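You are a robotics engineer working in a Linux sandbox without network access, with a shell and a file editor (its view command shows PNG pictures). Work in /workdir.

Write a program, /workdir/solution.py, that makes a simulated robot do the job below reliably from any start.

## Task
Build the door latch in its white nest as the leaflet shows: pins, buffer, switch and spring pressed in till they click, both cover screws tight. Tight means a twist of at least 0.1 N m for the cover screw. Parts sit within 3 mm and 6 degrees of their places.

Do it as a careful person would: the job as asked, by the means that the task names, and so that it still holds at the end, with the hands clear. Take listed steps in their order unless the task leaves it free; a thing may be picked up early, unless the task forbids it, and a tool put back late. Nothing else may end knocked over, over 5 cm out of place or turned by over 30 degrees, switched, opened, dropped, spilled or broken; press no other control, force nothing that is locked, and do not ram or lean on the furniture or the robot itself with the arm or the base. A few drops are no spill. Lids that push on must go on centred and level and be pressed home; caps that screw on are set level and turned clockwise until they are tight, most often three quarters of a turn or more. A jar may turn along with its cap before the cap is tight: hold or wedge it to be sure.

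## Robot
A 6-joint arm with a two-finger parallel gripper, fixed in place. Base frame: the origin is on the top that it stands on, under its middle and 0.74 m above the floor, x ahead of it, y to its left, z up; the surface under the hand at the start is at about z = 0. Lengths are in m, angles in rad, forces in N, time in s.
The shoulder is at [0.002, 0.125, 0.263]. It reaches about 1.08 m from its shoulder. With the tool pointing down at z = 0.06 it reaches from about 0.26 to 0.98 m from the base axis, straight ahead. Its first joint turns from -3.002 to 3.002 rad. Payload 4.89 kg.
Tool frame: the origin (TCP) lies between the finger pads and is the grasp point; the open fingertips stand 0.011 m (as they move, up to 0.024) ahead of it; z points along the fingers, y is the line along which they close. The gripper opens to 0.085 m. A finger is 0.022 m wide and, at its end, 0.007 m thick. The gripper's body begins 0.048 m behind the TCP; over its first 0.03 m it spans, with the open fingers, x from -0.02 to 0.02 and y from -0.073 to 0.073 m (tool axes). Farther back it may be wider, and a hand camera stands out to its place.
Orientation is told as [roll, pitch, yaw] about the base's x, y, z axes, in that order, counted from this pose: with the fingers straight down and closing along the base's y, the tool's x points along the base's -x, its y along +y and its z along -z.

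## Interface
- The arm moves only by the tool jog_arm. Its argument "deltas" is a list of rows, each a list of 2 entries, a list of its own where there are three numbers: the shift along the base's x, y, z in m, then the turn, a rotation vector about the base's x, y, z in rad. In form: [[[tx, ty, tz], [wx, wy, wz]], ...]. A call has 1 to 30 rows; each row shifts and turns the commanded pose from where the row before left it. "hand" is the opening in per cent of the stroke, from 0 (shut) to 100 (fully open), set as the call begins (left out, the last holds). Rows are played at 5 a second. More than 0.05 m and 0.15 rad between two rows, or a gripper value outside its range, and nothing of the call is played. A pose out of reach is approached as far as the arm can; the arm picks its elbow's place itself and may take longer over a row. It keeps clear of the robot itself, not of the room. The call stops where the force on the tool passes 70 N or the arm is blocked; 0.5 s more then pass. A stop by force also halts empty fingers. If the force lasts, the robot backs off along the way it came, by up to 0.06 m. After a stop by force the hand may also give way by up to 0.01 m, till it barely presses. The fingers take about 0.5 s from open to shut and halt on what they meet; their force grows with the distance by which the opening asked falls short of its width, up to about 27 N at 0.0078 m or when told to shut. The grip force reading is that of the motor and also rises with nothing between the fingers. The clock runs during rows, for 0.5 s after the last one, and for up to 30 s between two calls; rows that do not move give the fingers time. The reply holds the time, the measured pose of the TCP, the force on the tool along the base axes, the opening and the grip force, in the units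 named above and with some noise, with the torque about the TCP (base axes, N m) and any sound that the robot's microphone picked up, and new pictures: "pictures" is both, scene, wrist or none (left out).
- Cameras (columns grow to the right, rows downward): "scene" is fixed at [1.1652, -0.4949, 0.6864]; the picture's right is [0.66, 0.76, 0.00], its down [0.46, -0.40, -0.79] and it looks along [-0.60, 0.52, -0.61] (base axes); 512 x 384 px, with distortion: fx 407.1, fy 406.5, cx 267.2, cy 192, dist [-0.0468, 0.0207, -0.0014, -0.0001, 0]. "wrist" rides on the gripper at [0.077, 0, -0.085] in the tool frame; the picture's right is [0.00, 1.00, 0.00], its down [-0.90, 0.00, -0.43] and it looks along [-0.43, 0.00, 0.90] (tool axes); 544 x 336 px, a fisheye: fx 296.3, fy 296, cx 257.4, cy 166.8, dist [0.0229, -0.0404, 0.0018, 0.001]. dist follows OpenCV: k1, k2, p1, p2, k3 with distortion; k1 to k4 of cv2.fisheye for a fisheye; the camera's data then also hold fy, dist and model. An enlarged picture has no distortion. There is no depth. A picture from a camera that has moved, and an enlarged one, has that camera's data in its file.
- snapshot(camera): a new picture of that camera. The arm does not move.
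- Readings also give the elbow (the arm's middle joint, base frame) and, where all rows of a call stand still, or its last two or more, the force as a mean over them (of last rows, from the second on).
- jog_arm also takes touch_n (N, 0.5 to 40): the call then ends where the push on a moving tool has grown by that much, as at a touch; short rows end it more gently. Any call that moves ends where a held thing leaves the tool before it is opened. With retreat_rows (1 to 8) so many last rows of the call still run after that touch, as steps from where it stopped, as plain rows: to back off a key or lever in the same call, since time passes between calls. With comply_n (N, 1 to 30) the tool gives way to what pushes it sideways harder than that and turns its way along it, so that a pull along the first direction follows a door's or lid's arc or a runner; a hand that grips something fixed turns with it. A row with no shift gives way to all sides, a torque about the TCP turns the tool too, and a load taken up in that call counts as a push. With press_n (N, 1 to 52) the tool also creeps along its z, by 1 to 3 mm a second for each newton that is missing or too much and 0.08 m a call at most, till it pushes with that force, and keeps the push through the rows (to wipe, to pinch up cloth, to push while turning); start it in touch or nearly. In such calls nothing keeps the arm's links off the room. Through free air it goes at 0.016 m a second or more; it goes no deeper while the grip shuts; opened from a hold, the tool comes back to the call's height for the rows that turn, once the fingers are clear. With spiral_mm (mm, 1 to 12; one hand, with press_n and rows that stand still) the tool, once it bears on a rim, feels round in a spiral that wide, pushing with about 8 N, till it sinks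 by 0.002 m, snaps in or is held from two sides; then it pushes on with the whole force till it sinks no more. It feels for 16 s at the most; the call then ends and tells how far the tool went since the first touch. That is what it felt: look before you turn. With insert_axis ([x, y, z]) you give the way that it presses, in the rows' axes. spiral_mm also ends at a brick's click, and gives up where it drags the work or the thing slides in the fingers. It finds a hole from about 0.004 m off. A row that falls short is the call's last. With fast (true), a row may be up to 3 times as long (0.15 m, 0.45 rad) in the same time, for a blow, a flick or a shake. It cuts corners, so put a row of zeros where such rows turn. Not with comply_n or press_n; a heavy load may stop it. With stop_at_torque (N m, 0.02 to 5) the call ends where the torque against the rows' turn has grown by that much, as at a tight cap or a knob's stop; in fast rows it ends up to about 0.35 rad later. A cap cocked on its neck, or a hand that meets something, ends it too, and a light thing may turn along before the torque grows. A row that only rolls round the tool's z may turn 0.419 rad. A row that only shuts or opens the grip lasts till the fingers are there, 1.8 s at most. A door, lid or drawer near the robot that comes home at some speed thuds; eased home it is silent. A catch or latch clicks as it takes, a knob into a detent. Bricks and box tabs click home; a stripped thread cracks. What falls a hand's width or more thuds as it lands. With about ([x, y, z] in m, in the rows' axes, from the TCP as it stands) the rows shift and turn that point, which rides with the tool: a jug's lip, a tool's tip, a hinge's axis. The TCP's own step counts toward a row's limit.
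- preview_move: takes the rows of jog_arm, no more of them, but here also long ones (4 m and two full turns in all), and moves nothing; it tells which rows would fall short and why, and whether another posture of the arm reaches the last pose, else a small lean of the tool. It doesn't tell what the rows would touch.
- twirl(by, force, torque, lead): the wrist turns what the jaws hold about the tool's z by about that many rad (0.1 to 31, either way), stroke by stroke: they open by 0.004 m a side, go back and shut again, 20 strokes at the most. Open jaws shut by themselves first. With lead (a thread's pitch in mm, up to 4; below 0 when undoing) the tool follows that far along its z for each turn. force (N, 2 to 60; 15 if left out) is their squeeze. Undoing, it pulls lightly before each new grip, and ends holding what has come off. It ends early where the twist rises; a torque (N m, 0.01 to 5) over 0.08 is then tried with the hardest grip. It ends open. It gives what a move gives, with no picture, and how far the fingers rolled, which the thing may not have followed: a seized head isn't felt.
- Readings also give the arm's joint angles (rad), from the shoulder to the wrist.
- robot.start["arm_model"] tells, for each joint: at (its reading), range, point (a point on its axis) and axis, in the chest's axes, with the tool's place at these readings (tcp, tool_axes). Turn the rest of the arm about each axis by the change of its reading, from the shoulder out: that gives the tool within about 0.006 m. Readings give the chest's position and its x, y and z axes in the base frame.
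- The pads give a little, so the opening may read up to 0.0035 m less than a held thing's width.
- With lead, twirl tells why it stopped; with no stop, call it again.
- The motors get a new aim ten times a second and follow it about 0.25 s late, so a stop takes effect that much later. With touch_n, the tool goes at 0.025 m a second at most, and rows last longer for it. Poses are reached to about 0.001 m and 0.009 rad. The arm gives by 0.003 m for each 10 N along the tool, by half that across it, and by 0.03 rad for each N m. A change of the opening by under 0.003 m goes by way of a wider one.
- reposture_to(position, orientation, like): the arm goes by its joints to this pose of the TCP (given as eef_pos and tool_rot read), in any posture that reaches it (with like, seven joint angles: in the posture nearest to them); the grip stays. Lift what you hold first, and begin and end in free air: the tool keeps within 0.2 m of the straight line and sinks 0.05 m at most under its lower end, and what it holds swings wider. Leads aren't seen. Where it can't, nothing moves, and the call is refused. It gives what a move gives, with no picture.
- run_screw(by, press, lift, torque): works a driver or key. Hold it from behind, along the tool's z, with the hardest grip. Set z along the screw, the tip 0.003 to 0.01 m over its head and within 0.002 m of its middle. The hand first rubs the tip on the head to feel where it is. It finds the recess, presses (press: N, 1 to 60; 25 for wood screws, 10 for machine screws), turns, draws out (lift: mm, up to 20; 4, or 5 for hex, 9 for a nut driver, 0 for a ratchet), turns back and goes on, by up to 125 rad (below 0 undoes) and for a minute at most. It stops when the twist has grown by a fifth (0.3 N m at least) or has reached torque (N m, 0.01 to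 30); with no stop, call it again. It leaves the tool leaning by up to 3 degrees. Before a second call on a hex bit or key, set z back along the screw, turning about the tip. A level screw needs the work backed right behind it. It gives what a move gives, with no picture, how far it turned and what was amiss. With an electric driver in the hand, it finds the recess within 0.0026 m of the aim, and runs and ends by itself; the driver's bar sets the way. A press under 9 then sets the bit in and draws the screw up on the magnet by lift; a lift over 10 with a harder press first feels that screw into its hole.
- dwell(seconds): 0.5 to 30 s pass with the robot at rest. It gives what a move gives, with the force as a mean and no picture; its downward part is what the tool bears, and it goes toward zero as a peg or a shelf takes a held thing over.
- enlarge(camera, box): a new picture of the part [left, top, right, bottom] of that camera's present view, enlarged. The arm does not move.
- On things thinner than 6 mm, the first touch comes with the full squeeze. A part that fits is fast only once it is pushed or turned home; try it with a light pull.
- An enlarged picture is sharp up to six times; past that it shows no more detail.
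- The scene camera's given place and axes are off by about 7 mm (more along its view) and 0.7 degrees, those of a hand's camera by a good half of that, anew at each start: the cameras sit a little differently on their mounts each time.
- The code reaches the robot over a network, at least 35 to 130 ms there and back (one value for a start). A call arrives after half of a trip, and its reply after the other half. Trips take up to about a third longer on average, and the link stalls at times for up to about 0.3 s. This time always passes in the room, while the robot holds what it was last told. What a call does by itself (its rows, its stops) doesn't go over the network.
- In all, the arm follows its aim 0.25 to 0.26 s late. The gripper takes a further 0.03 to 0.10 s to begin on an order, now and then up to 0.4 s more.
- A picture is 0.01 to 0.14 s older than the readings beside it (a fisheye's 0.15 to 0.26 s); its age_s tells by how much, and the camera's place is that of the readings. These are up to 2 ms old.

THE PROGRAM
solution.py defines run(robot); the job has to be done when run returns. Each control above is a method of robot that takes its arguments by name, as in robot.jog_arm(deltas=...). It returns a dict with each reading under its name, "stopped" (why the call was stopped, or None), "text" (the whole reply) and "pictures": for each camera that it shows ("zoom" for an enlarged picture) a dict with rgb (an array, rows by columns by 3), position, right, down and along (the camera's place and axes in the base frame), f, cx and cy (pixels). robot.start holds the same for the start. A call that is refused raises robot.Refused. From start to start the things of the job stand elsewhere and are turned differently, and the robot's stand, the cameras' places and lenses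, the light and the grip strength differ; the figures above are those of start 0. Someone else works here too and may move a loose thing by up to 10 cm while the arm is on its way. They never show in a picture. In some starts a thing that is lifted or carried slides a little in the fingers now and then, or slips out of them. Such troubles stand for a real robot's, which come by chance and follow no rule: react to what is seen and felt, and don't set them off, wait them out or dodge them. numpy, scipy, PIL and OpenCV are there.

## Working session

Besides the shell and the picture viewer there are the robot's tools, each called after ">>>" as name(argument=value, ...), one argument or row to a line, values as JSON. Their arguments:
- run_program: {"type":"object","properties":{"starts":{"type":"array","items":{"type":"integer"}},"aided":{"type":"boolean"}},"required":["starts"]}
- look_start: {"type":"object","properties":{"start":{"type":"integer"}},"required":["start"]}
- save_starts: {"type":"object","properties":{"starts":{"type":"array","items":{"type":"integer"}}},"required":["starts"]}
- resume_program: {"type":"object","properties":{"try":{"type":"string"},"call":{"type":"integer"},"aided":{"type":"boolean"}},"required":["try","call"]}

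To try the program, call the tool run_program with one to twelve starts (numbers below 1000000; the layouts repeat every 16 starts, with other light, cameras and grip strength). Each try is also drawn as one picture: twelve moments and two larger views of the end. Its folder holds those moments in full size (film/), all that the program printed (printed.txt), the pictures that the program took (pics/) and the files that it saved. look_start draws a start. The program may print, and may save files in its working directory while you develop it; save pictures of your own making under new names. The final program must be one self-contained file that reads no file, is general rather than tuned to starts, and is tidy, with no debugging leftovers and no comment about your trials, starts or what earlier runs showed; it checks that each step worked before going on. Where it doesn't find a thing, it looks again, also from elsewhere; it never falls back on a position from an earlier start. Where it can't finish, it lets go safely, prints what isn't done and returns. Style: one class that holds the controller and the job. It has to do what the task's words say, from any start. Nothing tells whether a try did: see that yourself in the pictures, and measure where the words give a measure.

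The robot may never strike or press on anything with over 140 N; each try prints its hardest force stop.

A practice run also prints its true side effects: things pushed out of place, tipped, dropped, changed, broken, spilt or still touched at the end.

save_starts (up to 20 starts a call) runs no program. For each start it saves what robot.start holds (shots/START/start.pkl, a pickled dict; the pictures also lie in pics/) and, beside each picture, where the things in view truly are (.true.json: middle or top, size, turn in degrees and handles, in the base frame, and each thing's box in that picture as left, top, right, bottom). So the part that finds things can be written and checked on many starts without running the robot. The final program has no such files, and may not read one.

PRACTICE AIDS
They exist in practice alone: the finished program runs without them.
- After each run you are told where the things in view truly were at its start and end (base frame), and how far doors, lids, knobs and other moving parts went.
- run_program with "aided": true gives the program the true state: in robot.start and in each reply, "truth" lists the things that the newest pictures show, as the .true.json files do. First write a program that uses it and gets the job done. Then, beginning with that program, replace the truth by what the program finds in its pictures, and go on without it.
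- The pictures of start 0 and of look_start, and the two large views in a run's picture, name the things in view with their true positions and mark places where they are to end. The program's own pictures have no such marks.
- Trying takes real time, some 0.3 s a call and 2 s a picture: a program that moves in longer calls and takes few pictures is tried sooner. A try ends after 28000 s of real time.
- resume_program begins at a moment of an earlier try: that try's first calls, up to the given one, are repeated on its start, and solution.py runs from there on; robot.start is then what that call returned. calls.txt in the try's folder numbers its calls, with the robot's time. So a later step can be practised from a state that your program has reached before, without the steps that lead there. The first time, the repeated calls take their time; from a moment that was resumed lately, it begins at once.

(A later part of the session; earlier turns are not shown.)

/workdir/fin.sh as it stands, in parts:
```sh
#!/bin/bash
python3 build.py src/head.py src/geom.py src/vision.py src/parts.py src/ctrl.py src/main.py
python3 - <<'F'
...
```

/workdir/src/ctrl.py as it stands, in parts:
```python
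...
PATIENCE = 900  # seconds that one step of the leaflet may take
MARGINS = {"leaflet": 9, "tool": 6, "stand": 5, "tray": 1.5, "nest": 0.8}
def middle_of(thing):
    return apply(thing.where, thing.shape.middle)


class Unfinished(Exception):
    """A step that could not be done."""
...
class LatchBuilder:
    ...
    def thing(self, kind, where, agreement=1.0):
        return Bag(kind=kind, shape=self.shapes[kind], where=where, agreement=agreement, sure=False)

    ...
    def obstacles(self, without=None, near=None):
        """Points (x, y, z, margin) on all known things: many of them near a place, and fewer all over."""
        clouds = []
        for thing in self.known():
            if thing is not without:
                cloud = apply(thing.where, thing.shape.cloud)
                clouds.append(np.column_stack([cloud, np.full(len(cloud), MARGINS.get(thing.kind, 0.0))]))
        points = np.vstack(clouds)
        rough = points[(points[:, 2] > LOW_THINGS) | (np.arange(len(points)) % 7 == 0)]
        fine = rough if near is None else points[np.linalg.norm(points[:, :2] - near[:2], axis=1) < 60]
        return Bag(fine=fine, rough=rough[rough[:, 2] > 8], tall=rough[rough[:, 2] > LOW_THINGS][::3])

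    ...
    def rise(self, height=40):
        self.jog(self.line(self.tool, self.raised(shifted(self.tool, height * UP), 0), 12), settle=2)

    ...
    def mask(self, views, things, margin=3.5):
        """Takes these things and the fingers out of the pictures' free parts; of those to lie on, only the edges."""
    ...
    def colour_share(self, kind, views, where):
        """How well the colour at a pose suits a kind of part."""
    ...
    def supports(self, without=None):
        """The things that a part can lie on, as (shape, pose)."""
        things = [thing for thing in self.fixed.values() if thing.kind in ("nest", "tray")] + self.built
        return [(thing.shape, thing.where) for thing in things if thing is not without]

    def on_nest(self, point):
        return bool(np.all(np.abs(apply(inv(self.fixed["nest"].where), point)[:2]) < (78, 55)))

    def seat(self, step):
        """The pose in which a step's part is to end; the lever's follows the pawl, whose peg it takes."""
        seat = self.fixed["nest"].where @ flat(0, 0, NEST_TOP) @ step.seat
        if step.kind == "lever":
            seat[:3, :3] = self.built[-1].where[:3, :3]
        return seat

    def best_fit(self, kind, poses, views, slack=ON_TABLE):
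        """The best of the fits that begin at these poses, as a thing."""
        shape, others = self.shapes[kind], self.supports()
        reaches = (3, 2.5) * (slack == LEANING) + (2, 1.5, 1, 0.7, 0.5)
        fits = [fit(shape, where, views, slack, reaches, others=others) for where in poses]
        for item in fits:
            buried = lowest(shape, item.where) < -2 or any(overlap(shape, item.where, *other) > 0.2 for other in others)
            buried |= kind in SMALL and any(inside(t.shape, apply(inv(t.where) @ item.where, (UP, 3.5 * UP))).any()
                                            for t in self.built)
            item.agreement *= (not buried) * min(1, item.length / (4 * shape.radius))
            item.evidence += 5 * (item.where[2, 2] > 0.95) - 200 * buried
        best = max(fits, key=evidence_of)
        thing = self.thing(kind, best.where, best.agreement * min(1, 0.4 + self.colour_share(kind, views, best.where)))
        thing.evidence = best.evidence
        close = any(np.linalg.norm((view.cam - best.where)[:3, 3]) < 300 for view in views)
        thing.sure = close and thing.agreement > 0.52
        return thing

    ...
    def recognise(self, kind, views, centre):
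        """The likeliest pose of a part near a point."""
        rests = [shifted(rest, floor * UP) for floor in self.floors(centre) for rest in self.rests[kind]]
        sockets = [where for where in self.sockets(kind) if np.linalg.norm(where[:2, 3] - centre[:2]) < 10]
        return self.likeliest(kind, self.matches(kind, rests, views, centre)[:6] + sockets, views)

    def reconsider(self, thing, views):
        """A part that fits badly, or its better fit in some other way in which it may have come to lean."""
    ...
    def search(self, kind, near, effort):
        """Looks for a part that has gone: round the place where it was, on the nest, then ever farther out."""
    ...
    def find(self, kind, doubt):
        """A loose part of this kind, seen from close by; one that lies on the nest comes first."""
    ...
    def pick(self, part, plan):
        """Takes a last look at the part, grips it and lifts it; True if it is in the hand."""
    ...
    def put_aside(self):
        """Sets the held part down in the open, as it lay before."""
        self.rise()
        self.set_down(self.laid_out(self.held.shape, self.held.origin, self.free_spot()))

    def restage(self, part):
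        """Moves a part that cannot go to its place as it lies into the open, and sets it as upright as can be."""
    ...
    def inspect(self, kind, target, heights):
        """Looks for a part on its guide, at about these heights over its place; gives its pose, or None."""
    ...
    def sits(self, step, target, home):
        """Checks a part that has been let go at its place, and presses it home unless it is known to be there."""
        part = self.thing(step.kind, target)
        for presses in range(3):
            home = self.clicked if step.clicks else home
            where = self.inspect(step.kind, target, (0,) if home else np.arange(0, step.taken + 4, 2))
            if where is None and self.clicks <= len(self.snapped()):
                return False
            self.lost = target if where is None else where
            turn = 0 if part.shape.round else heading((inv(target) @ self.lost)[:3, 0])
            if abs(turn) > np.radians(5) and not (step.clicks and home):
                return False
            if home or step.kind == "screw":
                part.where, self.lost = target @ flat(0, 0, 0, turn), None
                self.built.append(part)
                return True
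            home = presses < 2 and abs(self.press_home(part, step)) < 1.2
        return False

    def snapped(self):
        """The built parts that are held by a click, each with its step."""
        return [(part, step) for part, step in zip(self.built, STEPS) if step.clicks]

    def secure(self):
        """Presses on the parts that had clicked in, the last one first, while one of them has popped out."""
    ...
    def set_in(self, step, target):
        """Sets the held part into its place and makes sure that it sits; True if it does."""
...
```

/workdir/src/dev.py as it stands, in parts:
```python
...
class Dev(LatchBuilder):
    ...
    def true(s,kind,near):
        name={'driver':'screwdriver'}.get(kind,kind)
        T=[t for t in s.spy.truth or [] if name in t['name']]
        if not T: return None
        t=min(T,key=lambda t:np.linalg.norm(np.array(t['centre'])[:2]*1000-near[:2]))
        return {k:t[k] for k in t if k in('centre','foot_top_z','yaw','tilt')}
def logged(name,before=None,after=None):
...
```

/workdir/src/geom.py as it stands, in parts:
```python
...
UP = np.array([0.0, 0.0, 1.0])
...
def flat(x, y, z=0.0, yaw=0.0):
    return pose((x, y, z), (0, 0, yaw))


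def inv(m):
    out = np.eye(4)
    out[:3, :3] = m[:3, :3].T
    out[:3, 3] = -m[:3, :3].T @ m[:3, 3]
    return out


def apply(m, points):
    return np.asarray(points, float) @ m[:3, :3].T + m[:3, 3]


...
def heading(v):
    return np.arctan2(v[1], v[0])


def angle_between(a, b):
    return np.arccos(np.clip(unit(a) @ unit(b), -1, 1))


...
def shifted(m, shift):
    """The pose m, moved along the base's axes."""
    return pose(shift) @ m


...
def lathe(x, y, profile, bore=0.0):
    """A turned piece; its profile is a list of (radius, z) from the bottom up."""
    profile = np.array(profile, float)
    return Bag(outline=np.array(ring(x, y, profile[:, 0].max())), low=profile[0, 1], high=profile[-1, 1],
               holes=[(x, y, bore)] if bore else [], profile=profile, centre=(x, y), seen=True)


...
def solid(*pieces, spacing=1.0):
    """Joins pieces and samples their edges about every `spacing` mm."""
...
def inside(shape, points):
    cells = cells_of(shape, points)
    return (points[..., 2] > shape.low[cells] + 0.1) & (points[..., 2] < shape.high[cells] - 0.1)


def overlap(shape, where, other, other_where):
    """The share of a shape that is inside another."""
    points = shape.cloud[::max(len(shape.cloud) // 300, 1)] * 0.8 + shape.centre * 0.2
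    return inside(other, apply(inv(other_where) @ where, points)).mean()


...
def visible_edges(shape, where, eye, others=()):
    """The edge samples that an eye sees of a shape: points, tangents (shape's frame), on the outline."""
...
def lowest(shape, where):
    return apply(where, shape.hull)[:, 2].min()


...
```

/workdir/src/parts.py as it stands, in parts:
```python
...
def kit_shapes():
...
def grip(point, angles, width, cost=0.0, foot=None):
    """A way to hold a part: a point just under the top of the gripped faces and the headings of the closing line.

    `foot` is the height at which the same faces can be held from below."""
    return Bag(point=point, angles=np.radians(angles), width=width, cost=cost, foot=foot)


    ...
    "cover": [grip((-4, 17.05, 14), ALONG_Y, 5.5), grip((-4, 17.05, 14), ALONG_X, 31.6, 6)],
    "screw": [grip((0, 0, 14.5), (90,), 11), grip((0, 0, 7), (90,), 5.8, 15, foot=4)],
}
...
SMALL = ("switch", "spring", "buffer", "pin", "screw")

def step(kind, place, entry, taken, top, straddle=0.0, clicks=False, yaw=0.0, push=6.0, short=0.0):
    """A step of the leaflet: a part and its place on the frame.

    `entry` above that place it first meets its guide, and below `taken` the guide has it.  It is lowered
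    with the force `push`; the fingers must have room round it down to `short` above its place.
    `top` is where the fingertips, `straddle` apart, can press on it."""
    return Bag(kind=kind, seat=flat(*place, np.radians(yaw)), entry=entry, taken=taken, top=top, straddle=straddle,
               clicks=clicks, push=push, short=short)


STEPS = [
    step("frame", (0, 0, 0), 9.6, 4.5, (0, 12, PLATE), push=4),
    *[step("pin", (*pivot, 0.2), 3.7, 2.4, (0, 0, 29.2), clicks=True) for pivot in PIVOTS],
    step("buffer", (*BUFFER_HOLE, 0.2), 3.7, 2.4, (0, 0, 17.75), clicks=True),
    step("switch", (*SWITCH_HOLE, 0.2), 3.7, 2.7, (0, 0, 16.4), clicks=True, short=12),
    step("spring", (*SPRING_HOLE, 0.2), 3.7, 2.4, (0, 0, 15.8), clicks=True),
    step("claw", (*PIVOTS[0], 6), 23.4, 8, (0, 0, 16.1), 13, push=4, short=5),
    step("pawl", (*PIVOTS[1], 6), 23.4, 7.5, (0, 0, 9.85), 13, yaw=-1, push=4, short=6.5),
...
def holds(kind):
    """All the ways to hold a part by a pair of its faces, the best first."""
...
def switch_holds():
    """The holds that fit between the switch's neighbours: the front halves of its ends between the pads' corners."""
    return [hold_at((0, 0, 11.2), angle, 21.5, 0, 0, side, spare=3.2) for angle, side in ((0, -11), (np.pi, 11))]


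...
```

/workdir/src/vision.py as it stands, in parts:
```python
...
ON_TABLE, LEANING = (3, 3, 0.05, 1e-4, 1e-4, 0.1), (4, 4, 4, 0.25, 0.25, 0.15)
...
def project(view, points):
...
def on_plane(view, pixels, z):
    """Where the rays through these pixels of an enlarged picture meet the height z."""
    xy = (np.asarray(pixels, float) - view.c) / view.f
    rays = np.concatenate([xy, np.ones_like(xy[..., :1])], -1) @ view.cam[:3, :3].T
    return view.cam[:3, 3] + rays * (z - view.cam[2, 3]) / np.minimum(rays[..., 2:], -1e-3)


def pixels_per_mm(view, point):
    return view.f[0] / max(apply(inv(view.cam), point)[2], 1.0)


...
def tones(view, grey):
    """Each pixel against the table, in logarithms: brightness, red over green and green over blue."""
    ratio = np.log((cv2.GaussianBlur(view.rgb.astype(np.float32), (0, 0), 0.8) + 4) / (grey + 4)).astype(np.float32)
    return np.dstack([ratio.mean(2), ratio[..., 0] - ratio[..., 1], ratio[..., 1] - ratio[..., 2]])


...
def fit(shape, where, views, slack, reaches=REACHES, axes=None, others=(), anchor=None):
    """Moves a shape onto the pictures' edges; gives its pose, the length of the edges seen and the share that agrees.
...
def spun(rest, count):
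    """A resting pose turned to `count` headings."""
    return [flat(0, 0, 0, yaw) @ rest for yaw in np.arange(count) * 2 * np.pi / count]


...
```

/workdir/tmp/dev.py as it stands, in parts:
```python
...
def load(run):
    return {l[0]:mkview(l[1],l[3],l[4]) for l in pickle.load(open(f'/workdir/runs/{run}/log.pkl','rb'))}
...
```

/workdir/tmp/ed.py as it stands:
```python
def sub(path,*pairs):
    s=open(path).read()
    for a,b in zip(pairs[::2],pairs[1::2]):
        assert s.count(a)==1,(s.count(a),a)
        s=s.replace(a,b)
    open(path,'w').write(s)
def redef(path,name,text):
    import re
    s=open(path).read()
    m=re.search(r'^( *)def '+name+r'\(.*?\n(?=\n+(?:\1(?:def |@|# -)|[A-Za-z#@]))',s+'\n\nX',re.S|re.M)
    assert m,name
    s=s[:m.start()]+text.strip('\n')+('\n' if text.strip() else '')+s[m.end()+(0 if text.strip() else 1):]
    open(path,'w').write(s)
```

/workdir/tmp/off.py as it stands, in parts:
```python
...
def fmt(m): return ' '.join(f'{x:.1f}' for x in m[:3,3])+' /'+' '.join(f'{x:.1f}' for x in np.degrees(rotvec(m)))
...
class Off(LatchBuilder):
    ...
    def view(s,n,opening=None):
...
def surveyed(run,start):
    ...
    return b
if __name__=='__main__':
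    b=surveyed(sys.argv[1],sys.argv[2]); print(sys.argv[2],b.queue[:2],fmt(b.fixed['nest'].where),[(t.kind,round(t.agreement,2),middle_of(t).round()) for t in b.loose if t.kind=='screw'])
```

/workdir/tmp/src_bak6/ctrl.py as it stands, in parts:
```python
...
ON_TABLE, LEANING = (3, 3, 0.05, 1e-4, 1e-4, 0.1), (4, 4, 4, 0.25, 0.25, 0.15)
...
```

```bash
cd /workdir; export OMP_NUM_THREADS=1 OPENBLAS_NUM_THREADS=1; cat > tmp/o1.py <<'E'
from off import *
def draw(view,shape,where):
    im=view.rgb[...,::-1].copy()
    p,_,_=visible_edges(shape,where,view.cam[:3,3],[])
    for u in project(view,apply(where,p)): cv2.circle(im,tuple(np.round(u).astype(int).tolist()),1,(0,255,255),-1)
    return im
def crop(im,view,pt):
    u=project(view,pt).round().astype(int); return cv2.resize(cv2.getRectSubPix(im,(240,240),(float(u[0]),float(u[1]))),(280,280))
rows=[]
for start,ns,c in ((116,(416,418),(742,106,8)),(116,(429,431),(742,106,8)),(120,(359,362),(-50,-376,8)),(120,(391,393),None)):
    b=surveyed(f'045_start{start}',start); b.loose=[]; b.built=[b.thing(s.kind,b.fixed['nest'].where@flat(0,0,20)@s.seat) for s in STEPS[:10]]
    views=[b.view(n,15) for n in ns]
    if c is None: c=on_plane(views[0],np.array(views[0].rgb.shape[1::-1])/2,8)
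    b.mask(views,[])
    t=b.recognise('screw',views,np.array(c,float)); r=b.reconsider(t,views)
    up=b.best_fit('screw',[flat(*(middle_of(t)[:2]+d)) for d in itertools.product((-2,0,2),repeat=2)],views)
    print(start,ns,'rec',fmt(t.where),round(t.agreement,2),'| recon',fmt(r.where),round(r.agreement,2),'tilt',np.degrees(angle_between(r.where[:3,2],UP)).round(),'| up',fmt(up.where),round(up.agreement,2))
    rows.append(np.hstack([crop(views[0].rgb[...,::-1].copy(),views[0],middle_of(t))]+[crop(draw(v,t.shape,x.where),v,middle_of(t)) for x in (t,r) for v in views]))
cv2.imwrite('/workdir/tmp/a.png',np.vstack(rows))
E
cd tmp; python3 o1.py; cd ..; python3 - <<'E'
import json,glob
for f in sorted(glob.glob('shots/120/pics/*.true.json')):
    T=json.load(open(f))
    T=T if isinstance(T,list) else T.get('things',T)
    for t in T:
        if 'cover screw' in t['name'] : print({k:v for k,v in t.items() if k in('name','centre','tilt')})
E
```

```text
116 (416, 418) rec 741.2 106.0 -0.0 /-0.0 -0.0 0.6 0.56 | recon 741.3 106.6 22.6 /-4.5 175.7 -6.9 0.64 tilt 174.0 | up 743.1 106.0 -0.0 /-0.0 0.0 -0.7 0.55
116 (429, 431) rec 742.0 106.0 -0.0 /-0.0 0.0 -0.2 0.72 | recon 742.3 105.6 -1.9 /-0.6 -1.0 -35.6 0.82 tilt 1.0 | up 742.0 106.0 -0.0 /-0.0 0.0 -0.6 0.71
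120 (359, 362) rec -57.2 -383.2 0.0 /0.0 0.0 0.0 0.0 | recon -57.2 -383.2 0.0 /0.0 0.0 0.0 0.0 tilt 0.0 | up -59.2 -385.2 0.0 /0.0 0.0 0.0 0.0
120 (391, 393) rec 297.9 -230.1 -0.0 /-0.0 -0.0 0.5 0.48 | recon 298.4 -228.6 21.0 /162.7 66.4 1.1 0.67 tilt 176.0 | up 298.2 -228.0 -0.0 /0.0 -0.0 0.9 0.59
{'name': 'cover screw', 'centre': [0.298, -0.229, 0.008], 'tilt': 0}
{'name': 'cover screw', 'centre': [0.383, -0.499, 0.008], 'tilt': 0}
{'name': 'cover screw', 'centre': [0.298, -0.229, 0.008], 'tilt': 0}
{'name': 'cover screw', 'centre': [0.383, -0.499, 0.008], 'tilt': 0}
```

View /workdir/tmp/a.png

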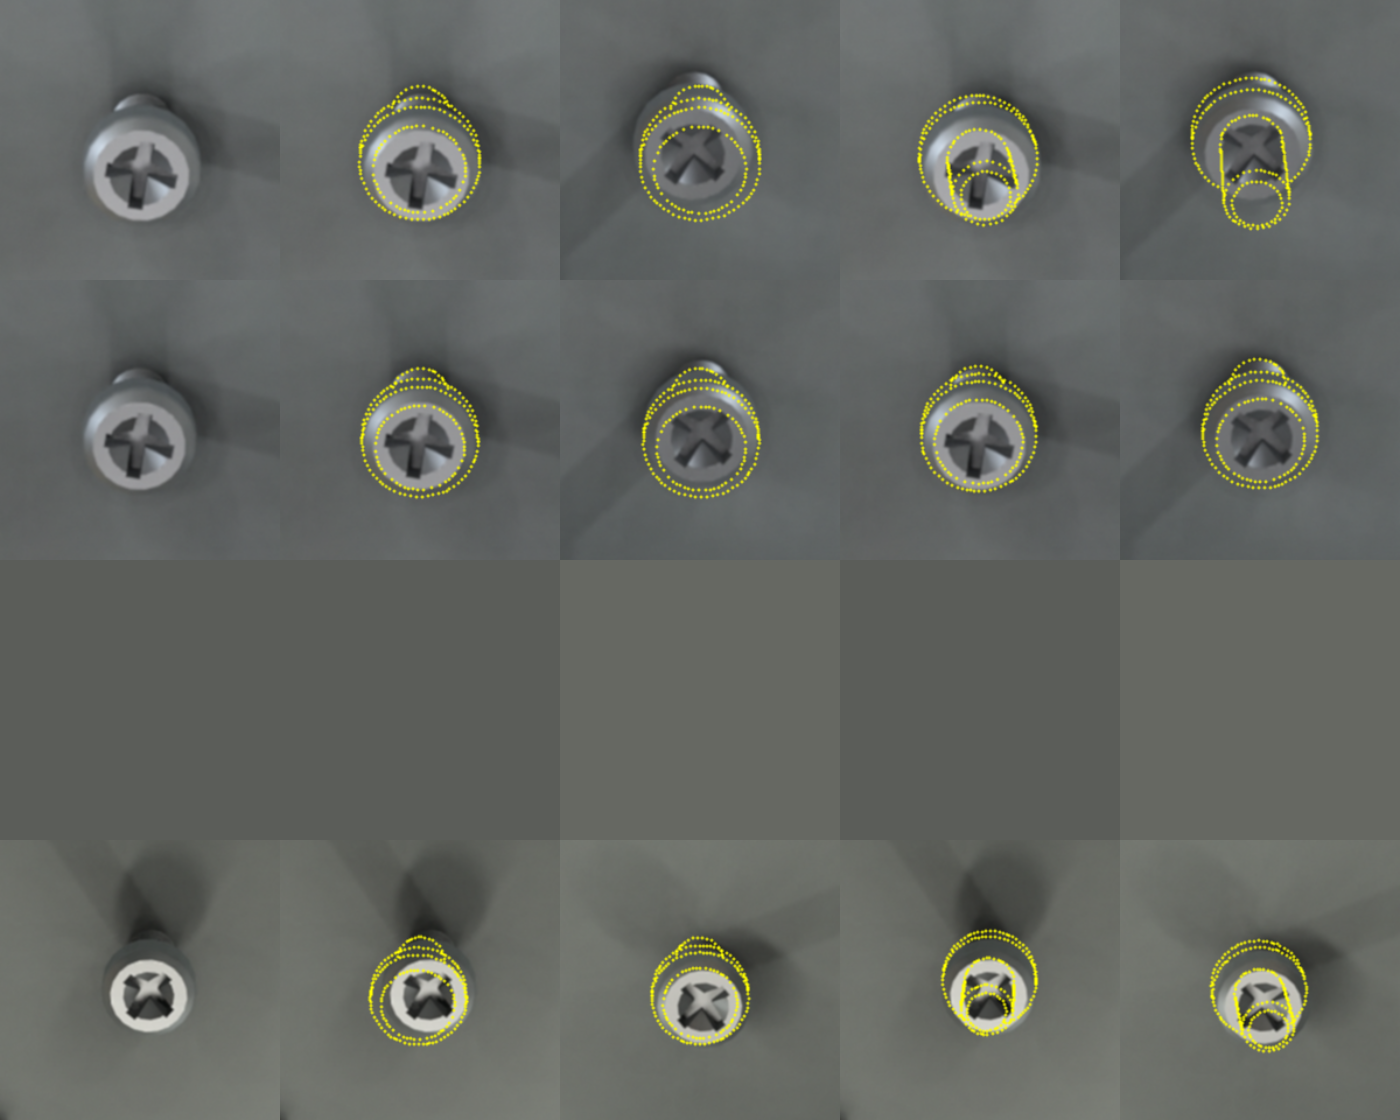

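```bash
cd /workdir; export OMP_NUM_THREADS=1 OPENBLAS_NUM_THREADS=1; grep -n -A8 "^def overlap\|^def inside\|^def box_gap\|^def lowest" src/geom.py; cat src/x_all.py; cat src/x_drop.py; cat > tmp/e1.py <<'E'
import sys; sys.path.insert(0,'tmp')
from ed import *
sub('src/parts.py',
'"screw": [grip((0, 0, 14.5), (90,), 11)','"screw": [grip((0, 0, 13.3), (90,), 11)',
'yaw=0.0, push=6.0, short=0.0):','yaw=0.0, play=5.0, push=6.0, short=0.0):',
'''    `top` is where the fingertips, `straddle` apart, can press on it."""''',
'''    `top` is where the fingertips, `straddle` apart, can press on it.  It may end `play` degrees off its `yaw`."""''',
'clicks=clicks, push=push, short=short)','clicks=clicks, play=np.radians(play), push=push, short=short)',
'(0, 0, 16.1), 13, push=4, short=5)','(0, 0, 16.1), 13, yaw=0.8, play=2.8, push=4, short=5)')
sub('src/ctrl.py',
'''        """Points (x, y, z, margin) on all known things: many of them near a place, and fewer all over."""
''','''        """Points (x, y, z, margin) on all known things: many of them near a place, and fewer all over.

        The tray has no margin on top, where the fingers must get at the head of a screw in a hole."""
''',
'''                cloud = apply(thing.where, thing.shape.cloud)
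                clouds.append(np.column_stack([cloud, np.full(len(cloud), MARGINS.get(thing.kind, 0.0))]))
''','''                margin = MARGINS.get(thing.kind, 0.0)
                cloud = apply(thing.where, thing.shape.cloud) - (thing.kind == "tray") * margin * UP
                clouds.append(np.column_stack([cloud, np.full(len(cloud), margin)]))
''',
'''            item.agreement *= (not buried) * min(1, item.length / (4 * shape.radius))
            item.evidence += 5 * (item.where[2, 2] > 0.95) - 200 * buried
''','''            sunk = shifted(item.where, -3 * UP)
            borne = lowest(shape, sunk) < 0 or self.on_nest(sunk[:3, 3]) or any(
                overlap(shape, sunk, *other) for other in others)
            item.agreement *= (not buried) * (1 if borne else 0.75) * min(1, item.length / (4 * shape.radius))
            item.evidence = (item.agreement - 0.45) * item.length if not borne else item.evidence
            item.evidence += 5 * (item.where[2, 2] > 0.95) - 200 * buried
''',
'if abs(turn) > np.radians(5) and not','if abs(turn) > step.play and not')
redef('src/ctrl.py','install','''
    def claw_askew(self):
        """Whether the claw, the last part built, has turned into the way of the pawl's hook."""
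        claw, step = self.built[-1], STEPS[len(self.built) - 1]
        where = self.inspect(claw.kind, claw.where, (0,))
        return where is not None and heading((inv(self.seat(step)) @ where)[:3, 0]) < -step.play

    def mend(self, redo):
        """Puts the held part aside and presses popped parts in again; with `redo`, sets the last part in anew."""
        kind = self.held.kind
        self.put_aside()
        self.loose.append(self.thing(kind, self.lost))
        self.secure()
        self.lost = self.built.pop().where if redo else None
        if redo:
            self.install(STEPS[len(self.built)])

    def install(self, step):
        """Does one step of the leaflet, and begins it again wherever the part gets away."""
        seats = [self.seat(step) @ spin for spin in spun(np.eye(4), 24 if self.shapes[step.kind].round else 1)]
        options = switch_holds() if step.kind == "switch" else [h for h in holds(step.kind) if h.tool[2, 2] < 0]
        self.failures, self.misses, self.deadline = [], [], self.reply["clock"] + PATIENCE
        blocked = False
        for attempt in range(12):
            part = self.find(step.kind, 0.8 if attempt else 0.66)
            plan = self.plan(part, seats, options, step.short)
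            try:
                if plan is None:
                    self.restage(part)
                elif not self.pick(part, plan):
                    continue
                elif blocked or self.clicks < len(self.snapped()):
                    self.mend(blocked)
                    blocked = False
                elif self.set_in(step, plan.target):
                    return self.secure()
                else:
                    self.failures.append(plan.target @ plan.hold.tool)
                    blocked = step.kind == "pawl" and self.claw_askew()
            except Slipped as slip:
                self.rise()
                self.search(step.kind, slip.args[0], 0)
        raise Unfinished(f"the {step.kind} would not go in")
''')
E
python3 tmp/e1.py; cd tmp; sed -i 's/(120,(359,362),(-50,-376,8))/(120,(359,362),(383,-499,8)),(116,(445,447),(742,106,8))/' o1.py; python3 o1.py
```

```text
211:def inside(shape, points):
212-    cells = cells_of(shape, points)
213-    return (points[..., 2] > shape.low[cells] + 0.1) & (points[..., 2] < shape.high[cells] - 0.1)
214-
215-
216:def overlap(shape, where, other, other_where):
217-    """The share of a shape that is inside another."""
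218-    points = shape.cloud[::max(len(shape.cloud) // 300, 1)] * 0.8 + shape.centre * 0.2
219-    return inside(other, apply(inv(other_where) @ where, points)).mean()
220-
221-
222-RAY_STEPS = np.r_[0.4:3:0.4, 3:16:0.8, 16:70:1.5, 70:140:3]
223-
224-
--
249:def lowest(shape, where):
250-    return apply(where, shape.hull)[:, 2].min()
251-
252-
253-def lying(shape, down):
254-    """The pose in which a shape touches the plane z = 0 with this direction of its own pointing down."""
255-    where = pose(turn=unit(np.cross(down, -UP) + (0, -1e-6, 0)) * angle_between(down, -UP))
256-    return shifted(where, -lowest(shape, where) * UP)
257-
--
278:def box_gap(points, low, high):
279-    """The distance from a box to the nearest of the points."""
280-    outside = np.maximum(np.maximum(low - points[:, :3], points[:, :3] - high), 0)
281-    return np.min(np.sqrt(np.einsum("ij,ij->i", outside, outside)) - points[:, 3], initial=99.0)
282-
283-
284-def line_gap(points, a, b):
285-    """The distance from the line between a and b to the nearest of the points."""
286-    rays = points[:, :3] - a
def run(robot):
    d=Dev(robot)
    try:
        d.build()
    except Exception:
        d.say(traceback.format_exc()); print(traceback.format_exc()[-600:])
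    try:
        r=d.robot.snapshot(camera='scene'); d.say('END',f'real {time.time()-d.t0:.0f} cpu {time.process_time():.0f}')
    finally:
        d.save()
def run(robot):
    d=Dev(robot)
    rng=np.random.default_rng(int(robot.start['eef_pos'][0]*1e5)%9973+int(np.sum(robot.start['pictures']['scene']['rgb'][::50,::50])))
    todo=set()
    lower=Dev.lower
    def dropping(s,step,target):
        k=len(s.built)
        if k not in todo:
            todo.add(k)
            path=s.route(s.carrying(target,step.entry+14))
            if path:
                i=int(rng.integers(1,len(path)+1)) if rng.random()<0.75 else max(len(path)-int(rng.integers(2,5)),1)
                s.jog(path[:i],settle=2)
                ax=np.r_[rng.normal(0,0.12,2),0]
                g=shifted(turned(s.tool,ax,(s.tool@s.held.where)[:3,3]),(0,0,rng.uniform(2,15)))
                s.jog(s.line(s.tool,g),settle=2)
                w=s.tool@s.held.where; s.say('DROP',step.kind,fmt(w))
                s.held=None; s.set_opening(s.width+12); s.set_opening(0)
                raise Slipped(w[:3,3]*(1,1,0)+np.r_[rng.normal(0,25,2),0])
        return lower(s,step,target)
    def set_in(s,step,target):
        return Dev_set_in(s,step,target)
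    Dev_set_in=Dev.set_in
    Dev.lower=dropping
    try:
        d.survey()
        for step in STEPS:
            try: d.install(step)
            except Unfinished as e:
                print('FAILED',step.kind,e)
                if d.held: d.put_aside()
                d.lost=None
                d.overview([(-200,0),(200,0)])
                name={'screw':'cover screw'}.get(step.kind,step.kind)
                for t in [t for t in d.spy.truth or [] if t['name'].endswith(step.kind)]:
                    d.say('TRUE',t); c=np.array(t['centre'])*1000; V=[]
                    for _ in range(2):
                        if d.go_to_see(c,175+d.shapes[step.kind].radius,avoid=V): V.append(d.look([c],d.shapes[step.kind].radius+20))
                d.built.append(d.thing(step.kind,d.fixed['nest'].where@flat(0,0,NEST_TOP)@step.seat))
                if step.kind=='frame': break
        d.finish()
    except Exception:
        d.say(traceback.format_exc()); print(traceback.format_exc()[-600:])
    try:
        r=d.robot.snapshot(camera='scene'); d.say('END',f'real {time.time()-d.t0:.0f} cpu {time.process_time():.0f}')
    finally:
        d.save()
116 (416, 418) rec 741.2 106.0 -0.0 /-0.0 -0.0 0.6 0.56 | recon 741.2 106.0 -0.0 /-0.0 -0.0 0.6 0.56 tilt 0.0 | up 743.1 106.0 -0.0 /-0.0 0.0 -0.7 0.55
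116 (429, 431) rec 742.0 106.0 -0.0 /-0.0 0.0 -0.2 0.72 | recon 742.2 105.6 -1.8 /-0.3 1.0 137.9 0.82 tilt 1.0 | up 742.0 106.0 -0.0 /-0.0 0.0 -0.6 0.71
120 (359, 362) rec 382.9 -500.2 0.0 /-0.0 -0.0 0.2 0.53 | recon 382.9 -500.2 0.0 /-0.0 -0.0 0.2 0.53 tilt 0.0 | up 382.8 -500.1 -0.0 /-0.0 -0.0 -1.7 0.57
116 (445, 447) rec 740.9 105.9 0.0 /-0.0 0.0 0.4 0.58 | recon 740.9 105.9 0.0 /-0.0 0.0 0.4 0.58 tilt 0.0 | up 742.7 104.3 0.0 /0.0 -0.0 0.1 0.57
120 (391, 393) rec 297.9 -230.1 -0.0 /-0.0 -0.0 0.5 0.48 | recon 298.0 -227.6 18.0 /146.1 74.3 -0.8 0.54 tilt 164.0 | up 298.2 -228.0 -0.0 /0.0 -0.0 0.9 0.59
```

```bash
cd /workdir/tmp; export OMP_NUM_THREADS=1 OPENBLAS_NUM_THREADS=1; cat > sb0.py <<'E'
import sys,glob,pickle,cv2,numpy as np
sys.path.insert(0,'/workdir/src')
from ctrl import *
cases=[]
for f in sorted(glob.glob('/workdir/runs/03[89]*/log.pkl')+glob.glob('/workdir/runs/04[01]*/log.pkl')):
    L=pickle.load(open(f,'rb')); seen={}
    for v in L['views']:
        if v['held'] or not v['truth']: continue
        for t in v['truth']:
            if t['name'] in('cover screw',):
                c=np.array(t['centre'])*1000; loc=apply(inv(v['cam']),c)
                if not 170<loc[2]<215 or c[2]>11: continue
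                uv=loc[:2]/loc[2]*v['f']+v['c']; im=cv2.imdecode(v['jpg'],1); h=len(im)
                if np.all(np.abs(uv-h/2)<h/4): seen.setdefault((tuple(t['centre']),t['tilt']),[]).append((v,t))
    for key,vs in seen.items():
        vs=[(a,b) for a,b in zip(vs,vs[1:]) if b[0]['n']-a[0]['n']<=3 and np.linalg.norm((a[0]['cam']-b[0]['cam'])[:3,3])>40]
        if vs:
            a,b=vs[0]; cases.append(dict(run=f.split('/')[-2],views=[{k:x[0][k] for k in('jpg','cam','tool','f','c','width','n')} for x in(a,b)],truth=a[1],grey=L['state']['grey'],fixed=L['state']['fixed']))
print(len(cases),sum(c['truth']['tilt']<5 for c in cases),sum(c['truth']['tilt']>170 for c in cases))
pickle.dump(cases,open('screwcases.pkl','wb'))
E
python3 sb0.py; sed -n '/^def lathe/,/^def visible_edges/p' ../src/geom.py | head -120
```

```text
117 72 3
def lathe(x, y, profile, bore=0.0):
    """A turned piece; its profile is a list of (radius, z) from the bottom up."""
    profile = np.array(profile, float)
    return Bag(outline=np.array(ring(x, y, profile[:, 0].max())), low=profile[0, 1], high=profile[-1, 1],
               holes=[(x, y, bore)] if bore else [], profile=profile, centre=(x, y), seen=True)


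def piece_edges(piece):
    """The edges of one piece as (from, to, normal of one face, normal of the other)."""
    edges = []

    def band(lower, upper, below, above):
        """The faces between two loops; below and above are the next faces' normals."""
        sides = unit(np.cross(np.roll(lower, -1, 0) - lower, upper - lower))
        for i, side in enumerate(sides):
            j = (i + 1) % len(lower)
            edges.append((lower[i], upper[i], sides[i - 1], side))
            edges.append((lower[i], lower[j], np.broadcast_to(below, sides.shape)[i], side))
            if above is not None:
                edges.append((upper[i], upper[j], above, side))
        return sides

    def loop(outline, z):
        return np.column_stack([outline, np.full(len(outline), z)])

    if piece.profile is None:
        band(loop(piece.outline, piece.low), loop(piece.outline, piece.high), -UP, UP)
    else:
        loops = [loop(ring(*piece.centre, radius), z) for radius, z in piece.profile]
        below = -UP
        for k in range(len(loops) - 1):
            below = band(loops[k], loops[k + 1], below, UP if k == len(loops) - 2 else None)
    for x, y, radius in piece.holes:
        outline = ring(x, y, radius)[::-1]
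        band(loop(outline, piece.low), loop(outline, piece.high), -UP, UP)
    return edges


def height_maps(pieces, cell):
    """The lowest and highest z of the solid over each cell of a grid."""
    corners = np.vstack([p.outline for p in pieces])
    origin = corners.min(0) - 2
    nx, ny = np.ceil((corners.max(0) + 2 + cell - origin) / cell).astype(int)
    xs, ys = np.meshgrid(origin[0] + cell * np.arange(nx), origin[1] + cell * np.arange(ny))
    low, high = np.full((ny, nx), 1e3, np.float32), np.full((ny, nx), -1e3, np.float32)
    for piece in pieces:
        layers = []
        if piece.profile is None:
            mask = np.zeros((ny, nx), np.uint8)
            cv2.fillPoly(mask, [np.round((piece.outline - origin) / cell * 16).astype(np.int32)], 1, shift=4)
            layers.append((cv2.erode(mask, np.ones((3, 3), np.uint8)) > 0, piece.low, piece.high))
        else:
            radii = np.hypot(xs - piece.centre[0], ys - piece.centre[1])
            for a, b in zip(piece.profile, piece.profile[1:]):
                layers += [(radii < r - cell, z, z) for r, z in np.linspace(a, b, 6)]
        for mask, bottom, top in layers:
            for x, y, radius in piece.holes:
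                mask = mask & (np.hypot(xs - x, ys - y) > radius + cell)
            low[mask] = np.minimum(low[mask], bottom)
            high[mask] = np.maximum(high[mask], top)
    return origin, low, high


def solid(*pieces, spacing=1.0):
    """Joins pieces and samples their edges about every `spacing` mm."""
    cell = max(0.25, spacing / 6)
    origin, low, high = height_maps(pieces, cell)
    shape = Bag(origin=origin, cell=cell, spacing=spacing, low=low, high=high, pieces=pieces)
    rows, corners = [], []
    for piece in pieces:
        owed = 0.5
        for a, b, n1, n2 in piece_edges(piece):
            corners.append(a)
            share = np.linalg.norm(b - a) / spacing
            count = int(owed + share)
            owed += share - count
            if piece.seen:
                rows += [np.r_[a + (b - a) * (k + 0.5) / count, unit(b - a), n1, n2] for k in range(count)]
    rows = np.array(rows)
    shape.points, shape.tangents, shape.n1, shape.n2 = (rows[:, k:k + 3] for k in (0, 3, 6, 9))
    shape.sharp = np.sum(shape.n1 * shape.n2, 1) < 0.85
    corners = np.array(corners)
    shape.hull = corners[ConvexHull(corners).vertices]
    shape.middle = (corners.min(0) + corners.max(0)) / 2
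    shape.radius = np.linalg.norm(shape.hull - shape.middle, axis=1).max()
    step = max(1.0, 1.6 * spacing)
    lattice = np.stack(np.meshgrid(*[np.arange(a - step / 2, b + step, step)
                                     for a, b in zip(corners.min(0), corners.max(0))], indexing="ij"), -1)
    filled = inside(shape, lattice)
    shape.centre = lattice[filled].mean(0)
    cloud = np.vstack([shape.points, lattice[filled & ~binary_erosion(filled)]])
    shape.cloud = cloud[np.unique(np.floor(cloud / step), axis=0, return_index=True)[1]]
    shape.round = all(p.profile is not None and p.centre == (0, 0) for p in pieces)
    if shape.round:
        shape.centre[:2] = 0
    return shape


def cells_of(shape, points):
    cells = np.round((points[..., :2] - shape.origin) / shape.cell).astype(int)
    return np.clip(cells[..., 1], 0, shape.low.shape[0] - 1), np.clip(cells[..., 0], 0, shape.low.shape[1] - 1)


def top_of(shape, points):
    return shape.high[cells_of(shape, points)]


def inside(shape, points):
    cells = cells_of(shape, points)
    return (points[..., 2] > shape.low[cells] + 0.1) & (points[..., 2] < shape.high[cells] - 0.1)


def overlap(shape, where, other, other_where):
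    """The share of a shape that is inside another."""
    points = shape.cloud[::max(len(shape.cloud) // 300, 1)] * 0.8 + shape.centre * 0.2
    return inside(other, apply(inv(other_where) @ where, points)).mean()


RAY_STEPS = np.r_[0.4:3:0.4, 3:16:0.8, 16:70:1.5, 70:140:3]
```

```bash
cd /workdir/tmp; export OMP_NUM_THREADS=1 OPENBLAS_NUM_THREADS=1; cat > sb1.py <<'E'
from off import *
cases=pickle.load(open('screwcases.pkl','rb'))
def mk(v,grey):
    rgb=cv2.imdecode(v['jpg'],1)
    view=Bag(rgb=rgb,img=cv2.GaussianBlur(np.sqrt(rgb.astype(np.float32)+8)*16,(0,0),0.9),cam=v['cam'],tool=v['tool'],f=v['f'],c=v['c'],model=None,dist=None,screens=[],free=np.ones(rgb.shape[:2],np.float32))
    view.tone=tones(view,grey); view.open=view.free
    return view
if __name__=='__main__':
    sh=kit_shapes()['screw']; rows=[]; tiles=[]
    for c in cases:
        if c['truth']['tilt']>5: continue
        V=[mk(v,c['grey']) for v in c['views']]; p=np.array(c['truth']['centre'])*1000; z=c['truth']['foot_top_z'][0]*1000
        best=lambda slack: max((fit(sh,flat(p[0]+d[0],p[1]+d[1],z),V,slack) for d in itertools.product((-1.5,0,1.5),repeat=2)),key=evidence_of)
        a=best(ON_TABLE); b=best((3,3,3,1e-4,1e-4,0.1))
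        rows.append((a.agreement,b.agreement,b.where[2,3]-z,*(a.where[:2,3]-p[:2])))
        if len(tiles)<28 and len(rows)%2:
            im=V[0].rgb[...,::-1].copy(); u=project(V[0],apply(a.where,(0,0,10))); s=pixels_per_mm(V[0],p)
            M=np.array([[10/s,0,100-u[0]*10/s],[0,10/s,100-u[1]*10/s]]); im=cv2.warpAffine(im,M,(200,200),flags=cv2.INTER_CUBIC)
            for q in project(V[0],apply(a.where,visible_edges(sh,a.where,V[0].cam[:3,3],[])[0][::2])): q=M@np.r_[q,1]; im[int(round(q[1])),int(round(q[0]))]=(0,255,255)
            cv2.putText(im,f'{a.agreement:.2f} {b.agreement:.2f} {rows[-1][2]:.1f}',(2,14),0,0.45,(0,255,0),1); tiles.append(im)
    rows=np.array(rows); np.set_printoptions(precision=2,suppress=True)
    print(np.percentile(rows,[0,10,25,50,75,90,100],axis=0))
    cv2.imwrite('a.png',np.vstack([np.hstack(tiles[i:i+7]) for i in range(0,28,7)]))
E
python3 sb1.py
```

```text
[[ 0.57  0.61 -1.88 -0.6  -1.32]
 [ 0.6   0.74 -1.55 -0.32 -0.41]
 [ 0.67  0.79 -1.28 -0.2  -0.23]
 [ 0.74  0.82 -0.93 -0.06 -0.08]
 [ 0.81  0.85 -0.61  0.08  0.1 ]
 [ 0.85  0.89 -0.3   0.24  0.22]
 [ 0.94  0.95  0.53  1.48  0.48]]
```

View /workdir/tmp/a.png

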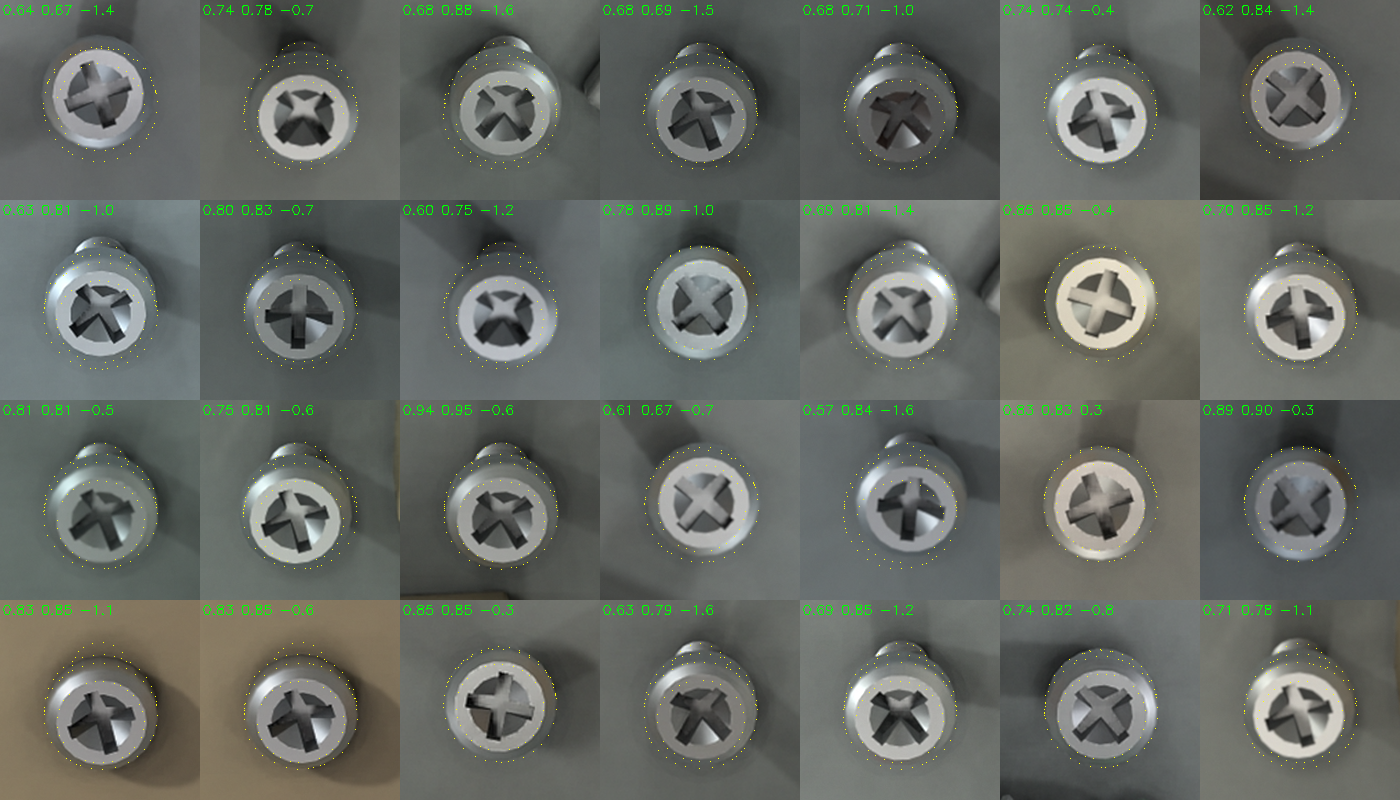

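```bash
cd /workdir/tmp; export OMP_NUM_THREADS=1 OPENBLAS_NUM_THREADS=1; cat > sb2.py <<'E'
from sb1 import *
import time
C=[]
for c in cases:
    if c['truth']['tilt']<=5: C.append(([mk(v,c['grey']) for v in c['views']],np.array(c['truth']['centre'])*1000,c['truth']['foot_top_z'][0]*1000))
def shape(rt,zt,zc,zb,rh,rs): return solid(lathe(0,0,[(2.2,0),(rs,0.8),(rs,zb),(rh,zb),(rh,zc),(rt,zt)]),spacing=0.5)
def score(p,sub=2,slack=ON_TABLE):
    sh=shape(*p); F=[fit(sh,flat(q[0],q[1],z),V,slack) for V,q,z in C[::sub]]
    return np.array([(f.agreement,f.where[2,3]-z) for f,(V,q,z) in zip(F,C[::sub])])
p=np.array([4.2,16,14.5,12,5.5,2.9]); t=time.time(); best=score(p)[:,0].mean(); print(best,time.time()-t)
for step in (0.4,0.2,0.2):
    for i in range(6):
        for s in (step,-step):
            s*= (0.5 if i in(0,4,5) else 1)
            while True:
                q=p.copy(); q[i]+=s; a=score(q)[:,0].mean()
                if a<=best+0.001: break
                p,best=q,a
    print(p.round(2),best,time.time()-t)
np.set_printoptions(precision=2,suppress=True)
for P in ([4.2,16,14.5,12,5.5,2.9],p):
    print(np.percentile(score(P,1)[:,0],[0,10,25,50,90]),np.percentile(score(P,1,(3,3,1,1e-4,1e-4,.1)),[0,10,25,50,90],axis=0).T)
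E
python3 sb2.py
```

```text
0.7163548698021095 0.6182901859283447
[ 4.2 15.6 12.9 11.2  5.5  2.9] 0.8082166177728662 11.682512044906616
[ 4.4 15.2 12.9 11.   5.4  2.9] 0.8449046770675451 21.53242325782776
[ 4.4 15.  12.7 11.   5.4  2.9] 0.8540413364387774 29.121794939041138
[0.51 0.6  0.67 0.74 0.85] [[ 0.61  0.74  0.79  0.82  0.88]
 [-1.83 -1.52 -1.25 -0.9  -0.29]]
[0.66 0.77 0.84 0.87 0.92] [[ 0.63  0.81  0.85  0.88  0.93]
 [-1.31 -0.94 -0.63 -0.3   0.39]]
```

```bash
cd /workdir; export OMP_NUM_THREADS=1 OPENBLAS_NUM_THREADS=1; cat > tmp/sb3.py <<'E'
from sb1 import *
b=Off('045_start116',116); out=[]
for c in cases:
    b.grey=c['grey']; b.fixed={k:b.thing(k,w) for k,w in c['fixed'].items()}; b.loose=[]
    b.built=[b.thing(s.kind,b.fixed['nest'].where@flat(0,0,20)@s.seat) for s in STEPS[:1]]
    V=[mk(v,c['grey']) for v in c['views']]; p=np.array(c['truth']['centre'])*1000
    t=b.recognise('screw',V,p+(1,-1,0)); tilt=np.degrees(angle_between(t.where[:3,2],UP))
    e=np.linalg.norm((middle_of(t)-p)[:2])
    out.append((c['truth']['tilt'],tilt,t.agreement,e,middle_of(t)[2]-p[2]))
    if abs(tilt-c['truth']['tilt'])>15 or (e>1.1 and tilt<5) or t.agreement<0.6: print(c['run'],c['views'][0]['n'],np.round(out[-1],2))
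o=np.array(out); np.set_printoptions(precision=2,suppress=True)
for m in (o[:,0]<5,o[:,0]>5): print(m.sum(),np.percentile(o[m,2],[0,10,25,50,90]),np.percentile(o[m,3],[50,90,100]))
E
cd tmp; python3 sb3.py; cd ..; cat > tmp/e2.py <<'E'
import sys; sys.path.insert(0,'tmp')
from ed import *
redef('src/ctrl.py','best_fit','''
    def best_fit(self, kind, poses, views, slack=ON_TABLE):
        """The best of the fits that begin at these poses, as a thing; fits inside things or in mid-air count less.

        A screw is so small that the camera's own error tells, so its height is left free in the fit and put back."""
        shape, others = self.shapes[kind], self.supports()
        reaches = (3, 2.5) * (slack == LEANING) + (2, 1.5, 1, 0.7, 0.5)
        lax = kind == "screw" and slack == ON_TABLE and len(views) > 1
        fits = [fit(shape, where, views, (*slack[:2], 0.3, *slack[3:]) if lax else slack, reaches, others=others)
                for where in poses]
        for item, start in zip(fits, poses):
            sag = (start - item.where)[2, 3] * lax
            item.where = shifted(item.where, sag * UP)
            buried = lowest(shape, item.where) < -2 or any(overlap(shape, item.where, *other) > 0.2 for other in others)
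            buried |= kind in SMALL and any(inside(t.shape, apply(inv(t.where) @ item.where, (UP, 3.5 * UP))).any()
                                            for t in self.built)
            sunk = shifted(item.where, -2 * UP)
            borne = lowest(shape, sunk) < 0 or self.on_nest(sunk[:3, 3]) or any(
                overlap(shape, shifted(sunk, -UP), *other) for other in others)
            if abs(sag) > 2.5 or not borne:
                item.evidence -= 0.25 * item.agreement * item.length
                item.agreement *= 0.75
            item.agreement *= (not buried) * min(1, item.length / (4 * shape.radius))
            item.evidence += 5 * (item.where[2, 2] > 0.95) - 200 * buried
        best = max(fits, key=evidence_of)
        thing = self.thing(kind, best.where, best.agreement * min(1, 0.4 + self.colour_share(kind, views, best.where)))
        thing.evidence = best.evidence
        close = any(np.linalg.norm((view.cam - best.where)[:3, 3]) < 300 for view in views)
        thing.sure = close and thing.agreement > 0.52
        return thing
''')
E
python3 tmp/e2.py; cd tmp; echo ---; python3 sb3.py; python3 o1.py
```

```text
038_start43 334 [0.   0.   0.68 1.34 0.01]
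038_start43 361 [ 82.   130.78   0.61   2.06   3.41]
039_start48 277 [ 0.    0.    0.64  1.13 -0.  ]
039_start48 301 [ 0.    0.    0.67  1.26 -0.01]
039_start52 52 [0.   0.   0.55 1.13 0.  ]
039_start56 301 [ 0.    0.    0.55  1.1  -0.  ]
039_start56 332 [ 0.    0.    0.57  0.9  -0.  ]
039_start56 346 [76.   76.99  0.55  0.6   0.45]
039_start59 276 [ 0.    0.    0.6   1.32 -0.  ]
039_start60 79 [0.   0.   0.59 1.18 0.01]
040_start64 623 [103.   130.78   0.61   0.34   1.42]
040_start64 643 [112.   130.78   0.7    0.71   0.4 ]
040_start64 694 [76.   76.99  0.6   0.51  0.46]
040_start65 763 [76.   76.99  0.59  0.54  0.44]
040_start68 134 [0.   0.   0.57 0.6  0.01]
040_start68 877 [76.   76.99  0.53  0.71  0.46]
040_start68 912 [76.   76.99  0.57  0.7   0.44]
040_start70 116 [0.   0.   0.58 1.07 0.  ]
040_start70 180 [ 0.    0.    0.58  0.27 -0.01]
040_start70 813 [76.   76.99  0.56  0.63  0.46]
040_start73 969 [76.   76.99  0.57  0.43  0.45]
041_start77 128 [ 0.    0.    0.57  0.95 -0.01]
041_start79 537 [ 0.    0.    0.59  1.39 -0.  ]
041_start79 564 [76.   76.99  0.56  0.39  0.45]
041_start79 645 [76.   76.99  0.54  0.38  0.44]
041_start80 187 [ 0.    0.    0.57  1.06 -0.  ]
041_start80 834 [76.   76.99  0.51  0.49  0.45]
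041_start82 130 [ 0.    0.    0.57  0.19 -0.02]
041_start84 1328 [0.   0.   0.72 1.12 0.02]
041_start85 173 [0.   0.   0.57 0.6  0.01]
041_start85 812 [76.   76.99  0.56  0.99  0.45]
041_start86 921 [0.   0.   0.6  1.13 0.  ]
041_start87 90 [0.   0.   0.58 0.98 0.01]
72 [0.55 0.57 0.62 0.71 0.86] [0.39 1.13 1.39]
45 [0.51 0.56 0.61 0.68 0.8 ] [0.53 1.   2.06]
---
038_start43 334 [ 0.    0.    0.69  1.37 -0.  ]
039_start48 301 [ 0.    0.    0.67  1.23 -0.  ]
039_start52 52 [ 0.    0.    0.55  1.13 -0.  ]
039_start56 301 [ 0.    0.    0.57  1.1  -0.  ]
039_start56 332 [ 0.    0.    0.57  0.91 -0.  ]
039_start59 276 [ 0.    0.    0.61  1.32 -0.  ]
039_start60 79 [ 0.    0.    0.63  1.16 -0.  ]
040_start64 623 [103.   130.78   0.61   0.34   1.41]
040_start64 643 [112.   130.78   0.71   0.74   0.41]
040_start64 707 [76.   76.99  0.6   0.67  0.46]
040_start68 134 [ 0.    0.    0.58  0.66 -0.  ]
040_start68 877 [76.   76.99  0.59  0.68  0.46]
040_start70 116 [ 0.    0.    0.58  1.03 -0.  ]
040_start73 969 [76.   76.99  0.6   0.39  0.46]
041_start77 128 [ 0.    0.    0.59  0.9  -0.  ]
041_start79 537 [ 0.    0.    0.59  1.35 -0.  ]
041_start80 187 [ 0.    0.    0.58  0.99 -0.  ]
041_start80 834 [76.   76.99  0.54  0.4   0.46]
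041_start84 1328 [ 0.    0.    0.7   1.25 -0.  ]
041_start85 173 [ 0.    0.    0.57  0.6  -0.  ]
041_start86 921 [ 0.    0.    0.59  1.13 -0.  ]
041_start87 90 [ 0.    0.    0.57  0.99 -0.  ]
72 [0.55 0.59 0.65 0.8  0.89] [0.38 1.12 1.37]
45 [0.54 0.61 0.68 0.74 0.87] [0.44 0.75 0.99]
116 (416, 418) rec 741.3 106.1 0.0 /-0.0 -0.0 0.2 0.56 | recon 741.3 106.1 0.0 /-0.0 -0.0 0.2 0.56 tilt 0.0 | up 743.2 105.9 0.0 /-0.0 0.0 0.2 0.57
116 (429, 431) rec 742.2 105.8 0.0 /0.0 -0.0 0.7 0.76 | recon 742.2 105.8 0.0 /0.0 -0.0 0.7 0.76 tilt 0.0 | up 742.2 105.7 0.0 /-0.0 -0.0 1.4 0.78
120 (359, 362) rec 382.8 -500.2 0.0 /-0.0 -0.0 0.2 0.54 | recon 382.8 -500.2 0.0 /-0.0 -0.0 0.2 0.54 tilt 0.0 | up 382.7 -500.0 0.0 /-0.0 -0.0 -2.1 0.57
116 (445, 447) rec 740.9 105.9 0.0 /-0.0 0.0 0.3 0.58 | recon 740.9 105.9 0.0 /-0.0 0.0 0.3 0.58 tilt 0.0 | up 742.7 105.8 0.0 /-0.0 -0.0 0.0 0.58
120 (391, 393) rec 297.9 -230.1 0.0 /-0.0 -0.0 0.3 0.48 | recon 297.9 -230.1 0.0 /-0.0 -0.0 0.3 0.48 tilt 0.0 | up 298.2 -228.0 0.0 /0.0 -0.0 1.1 0.59
```

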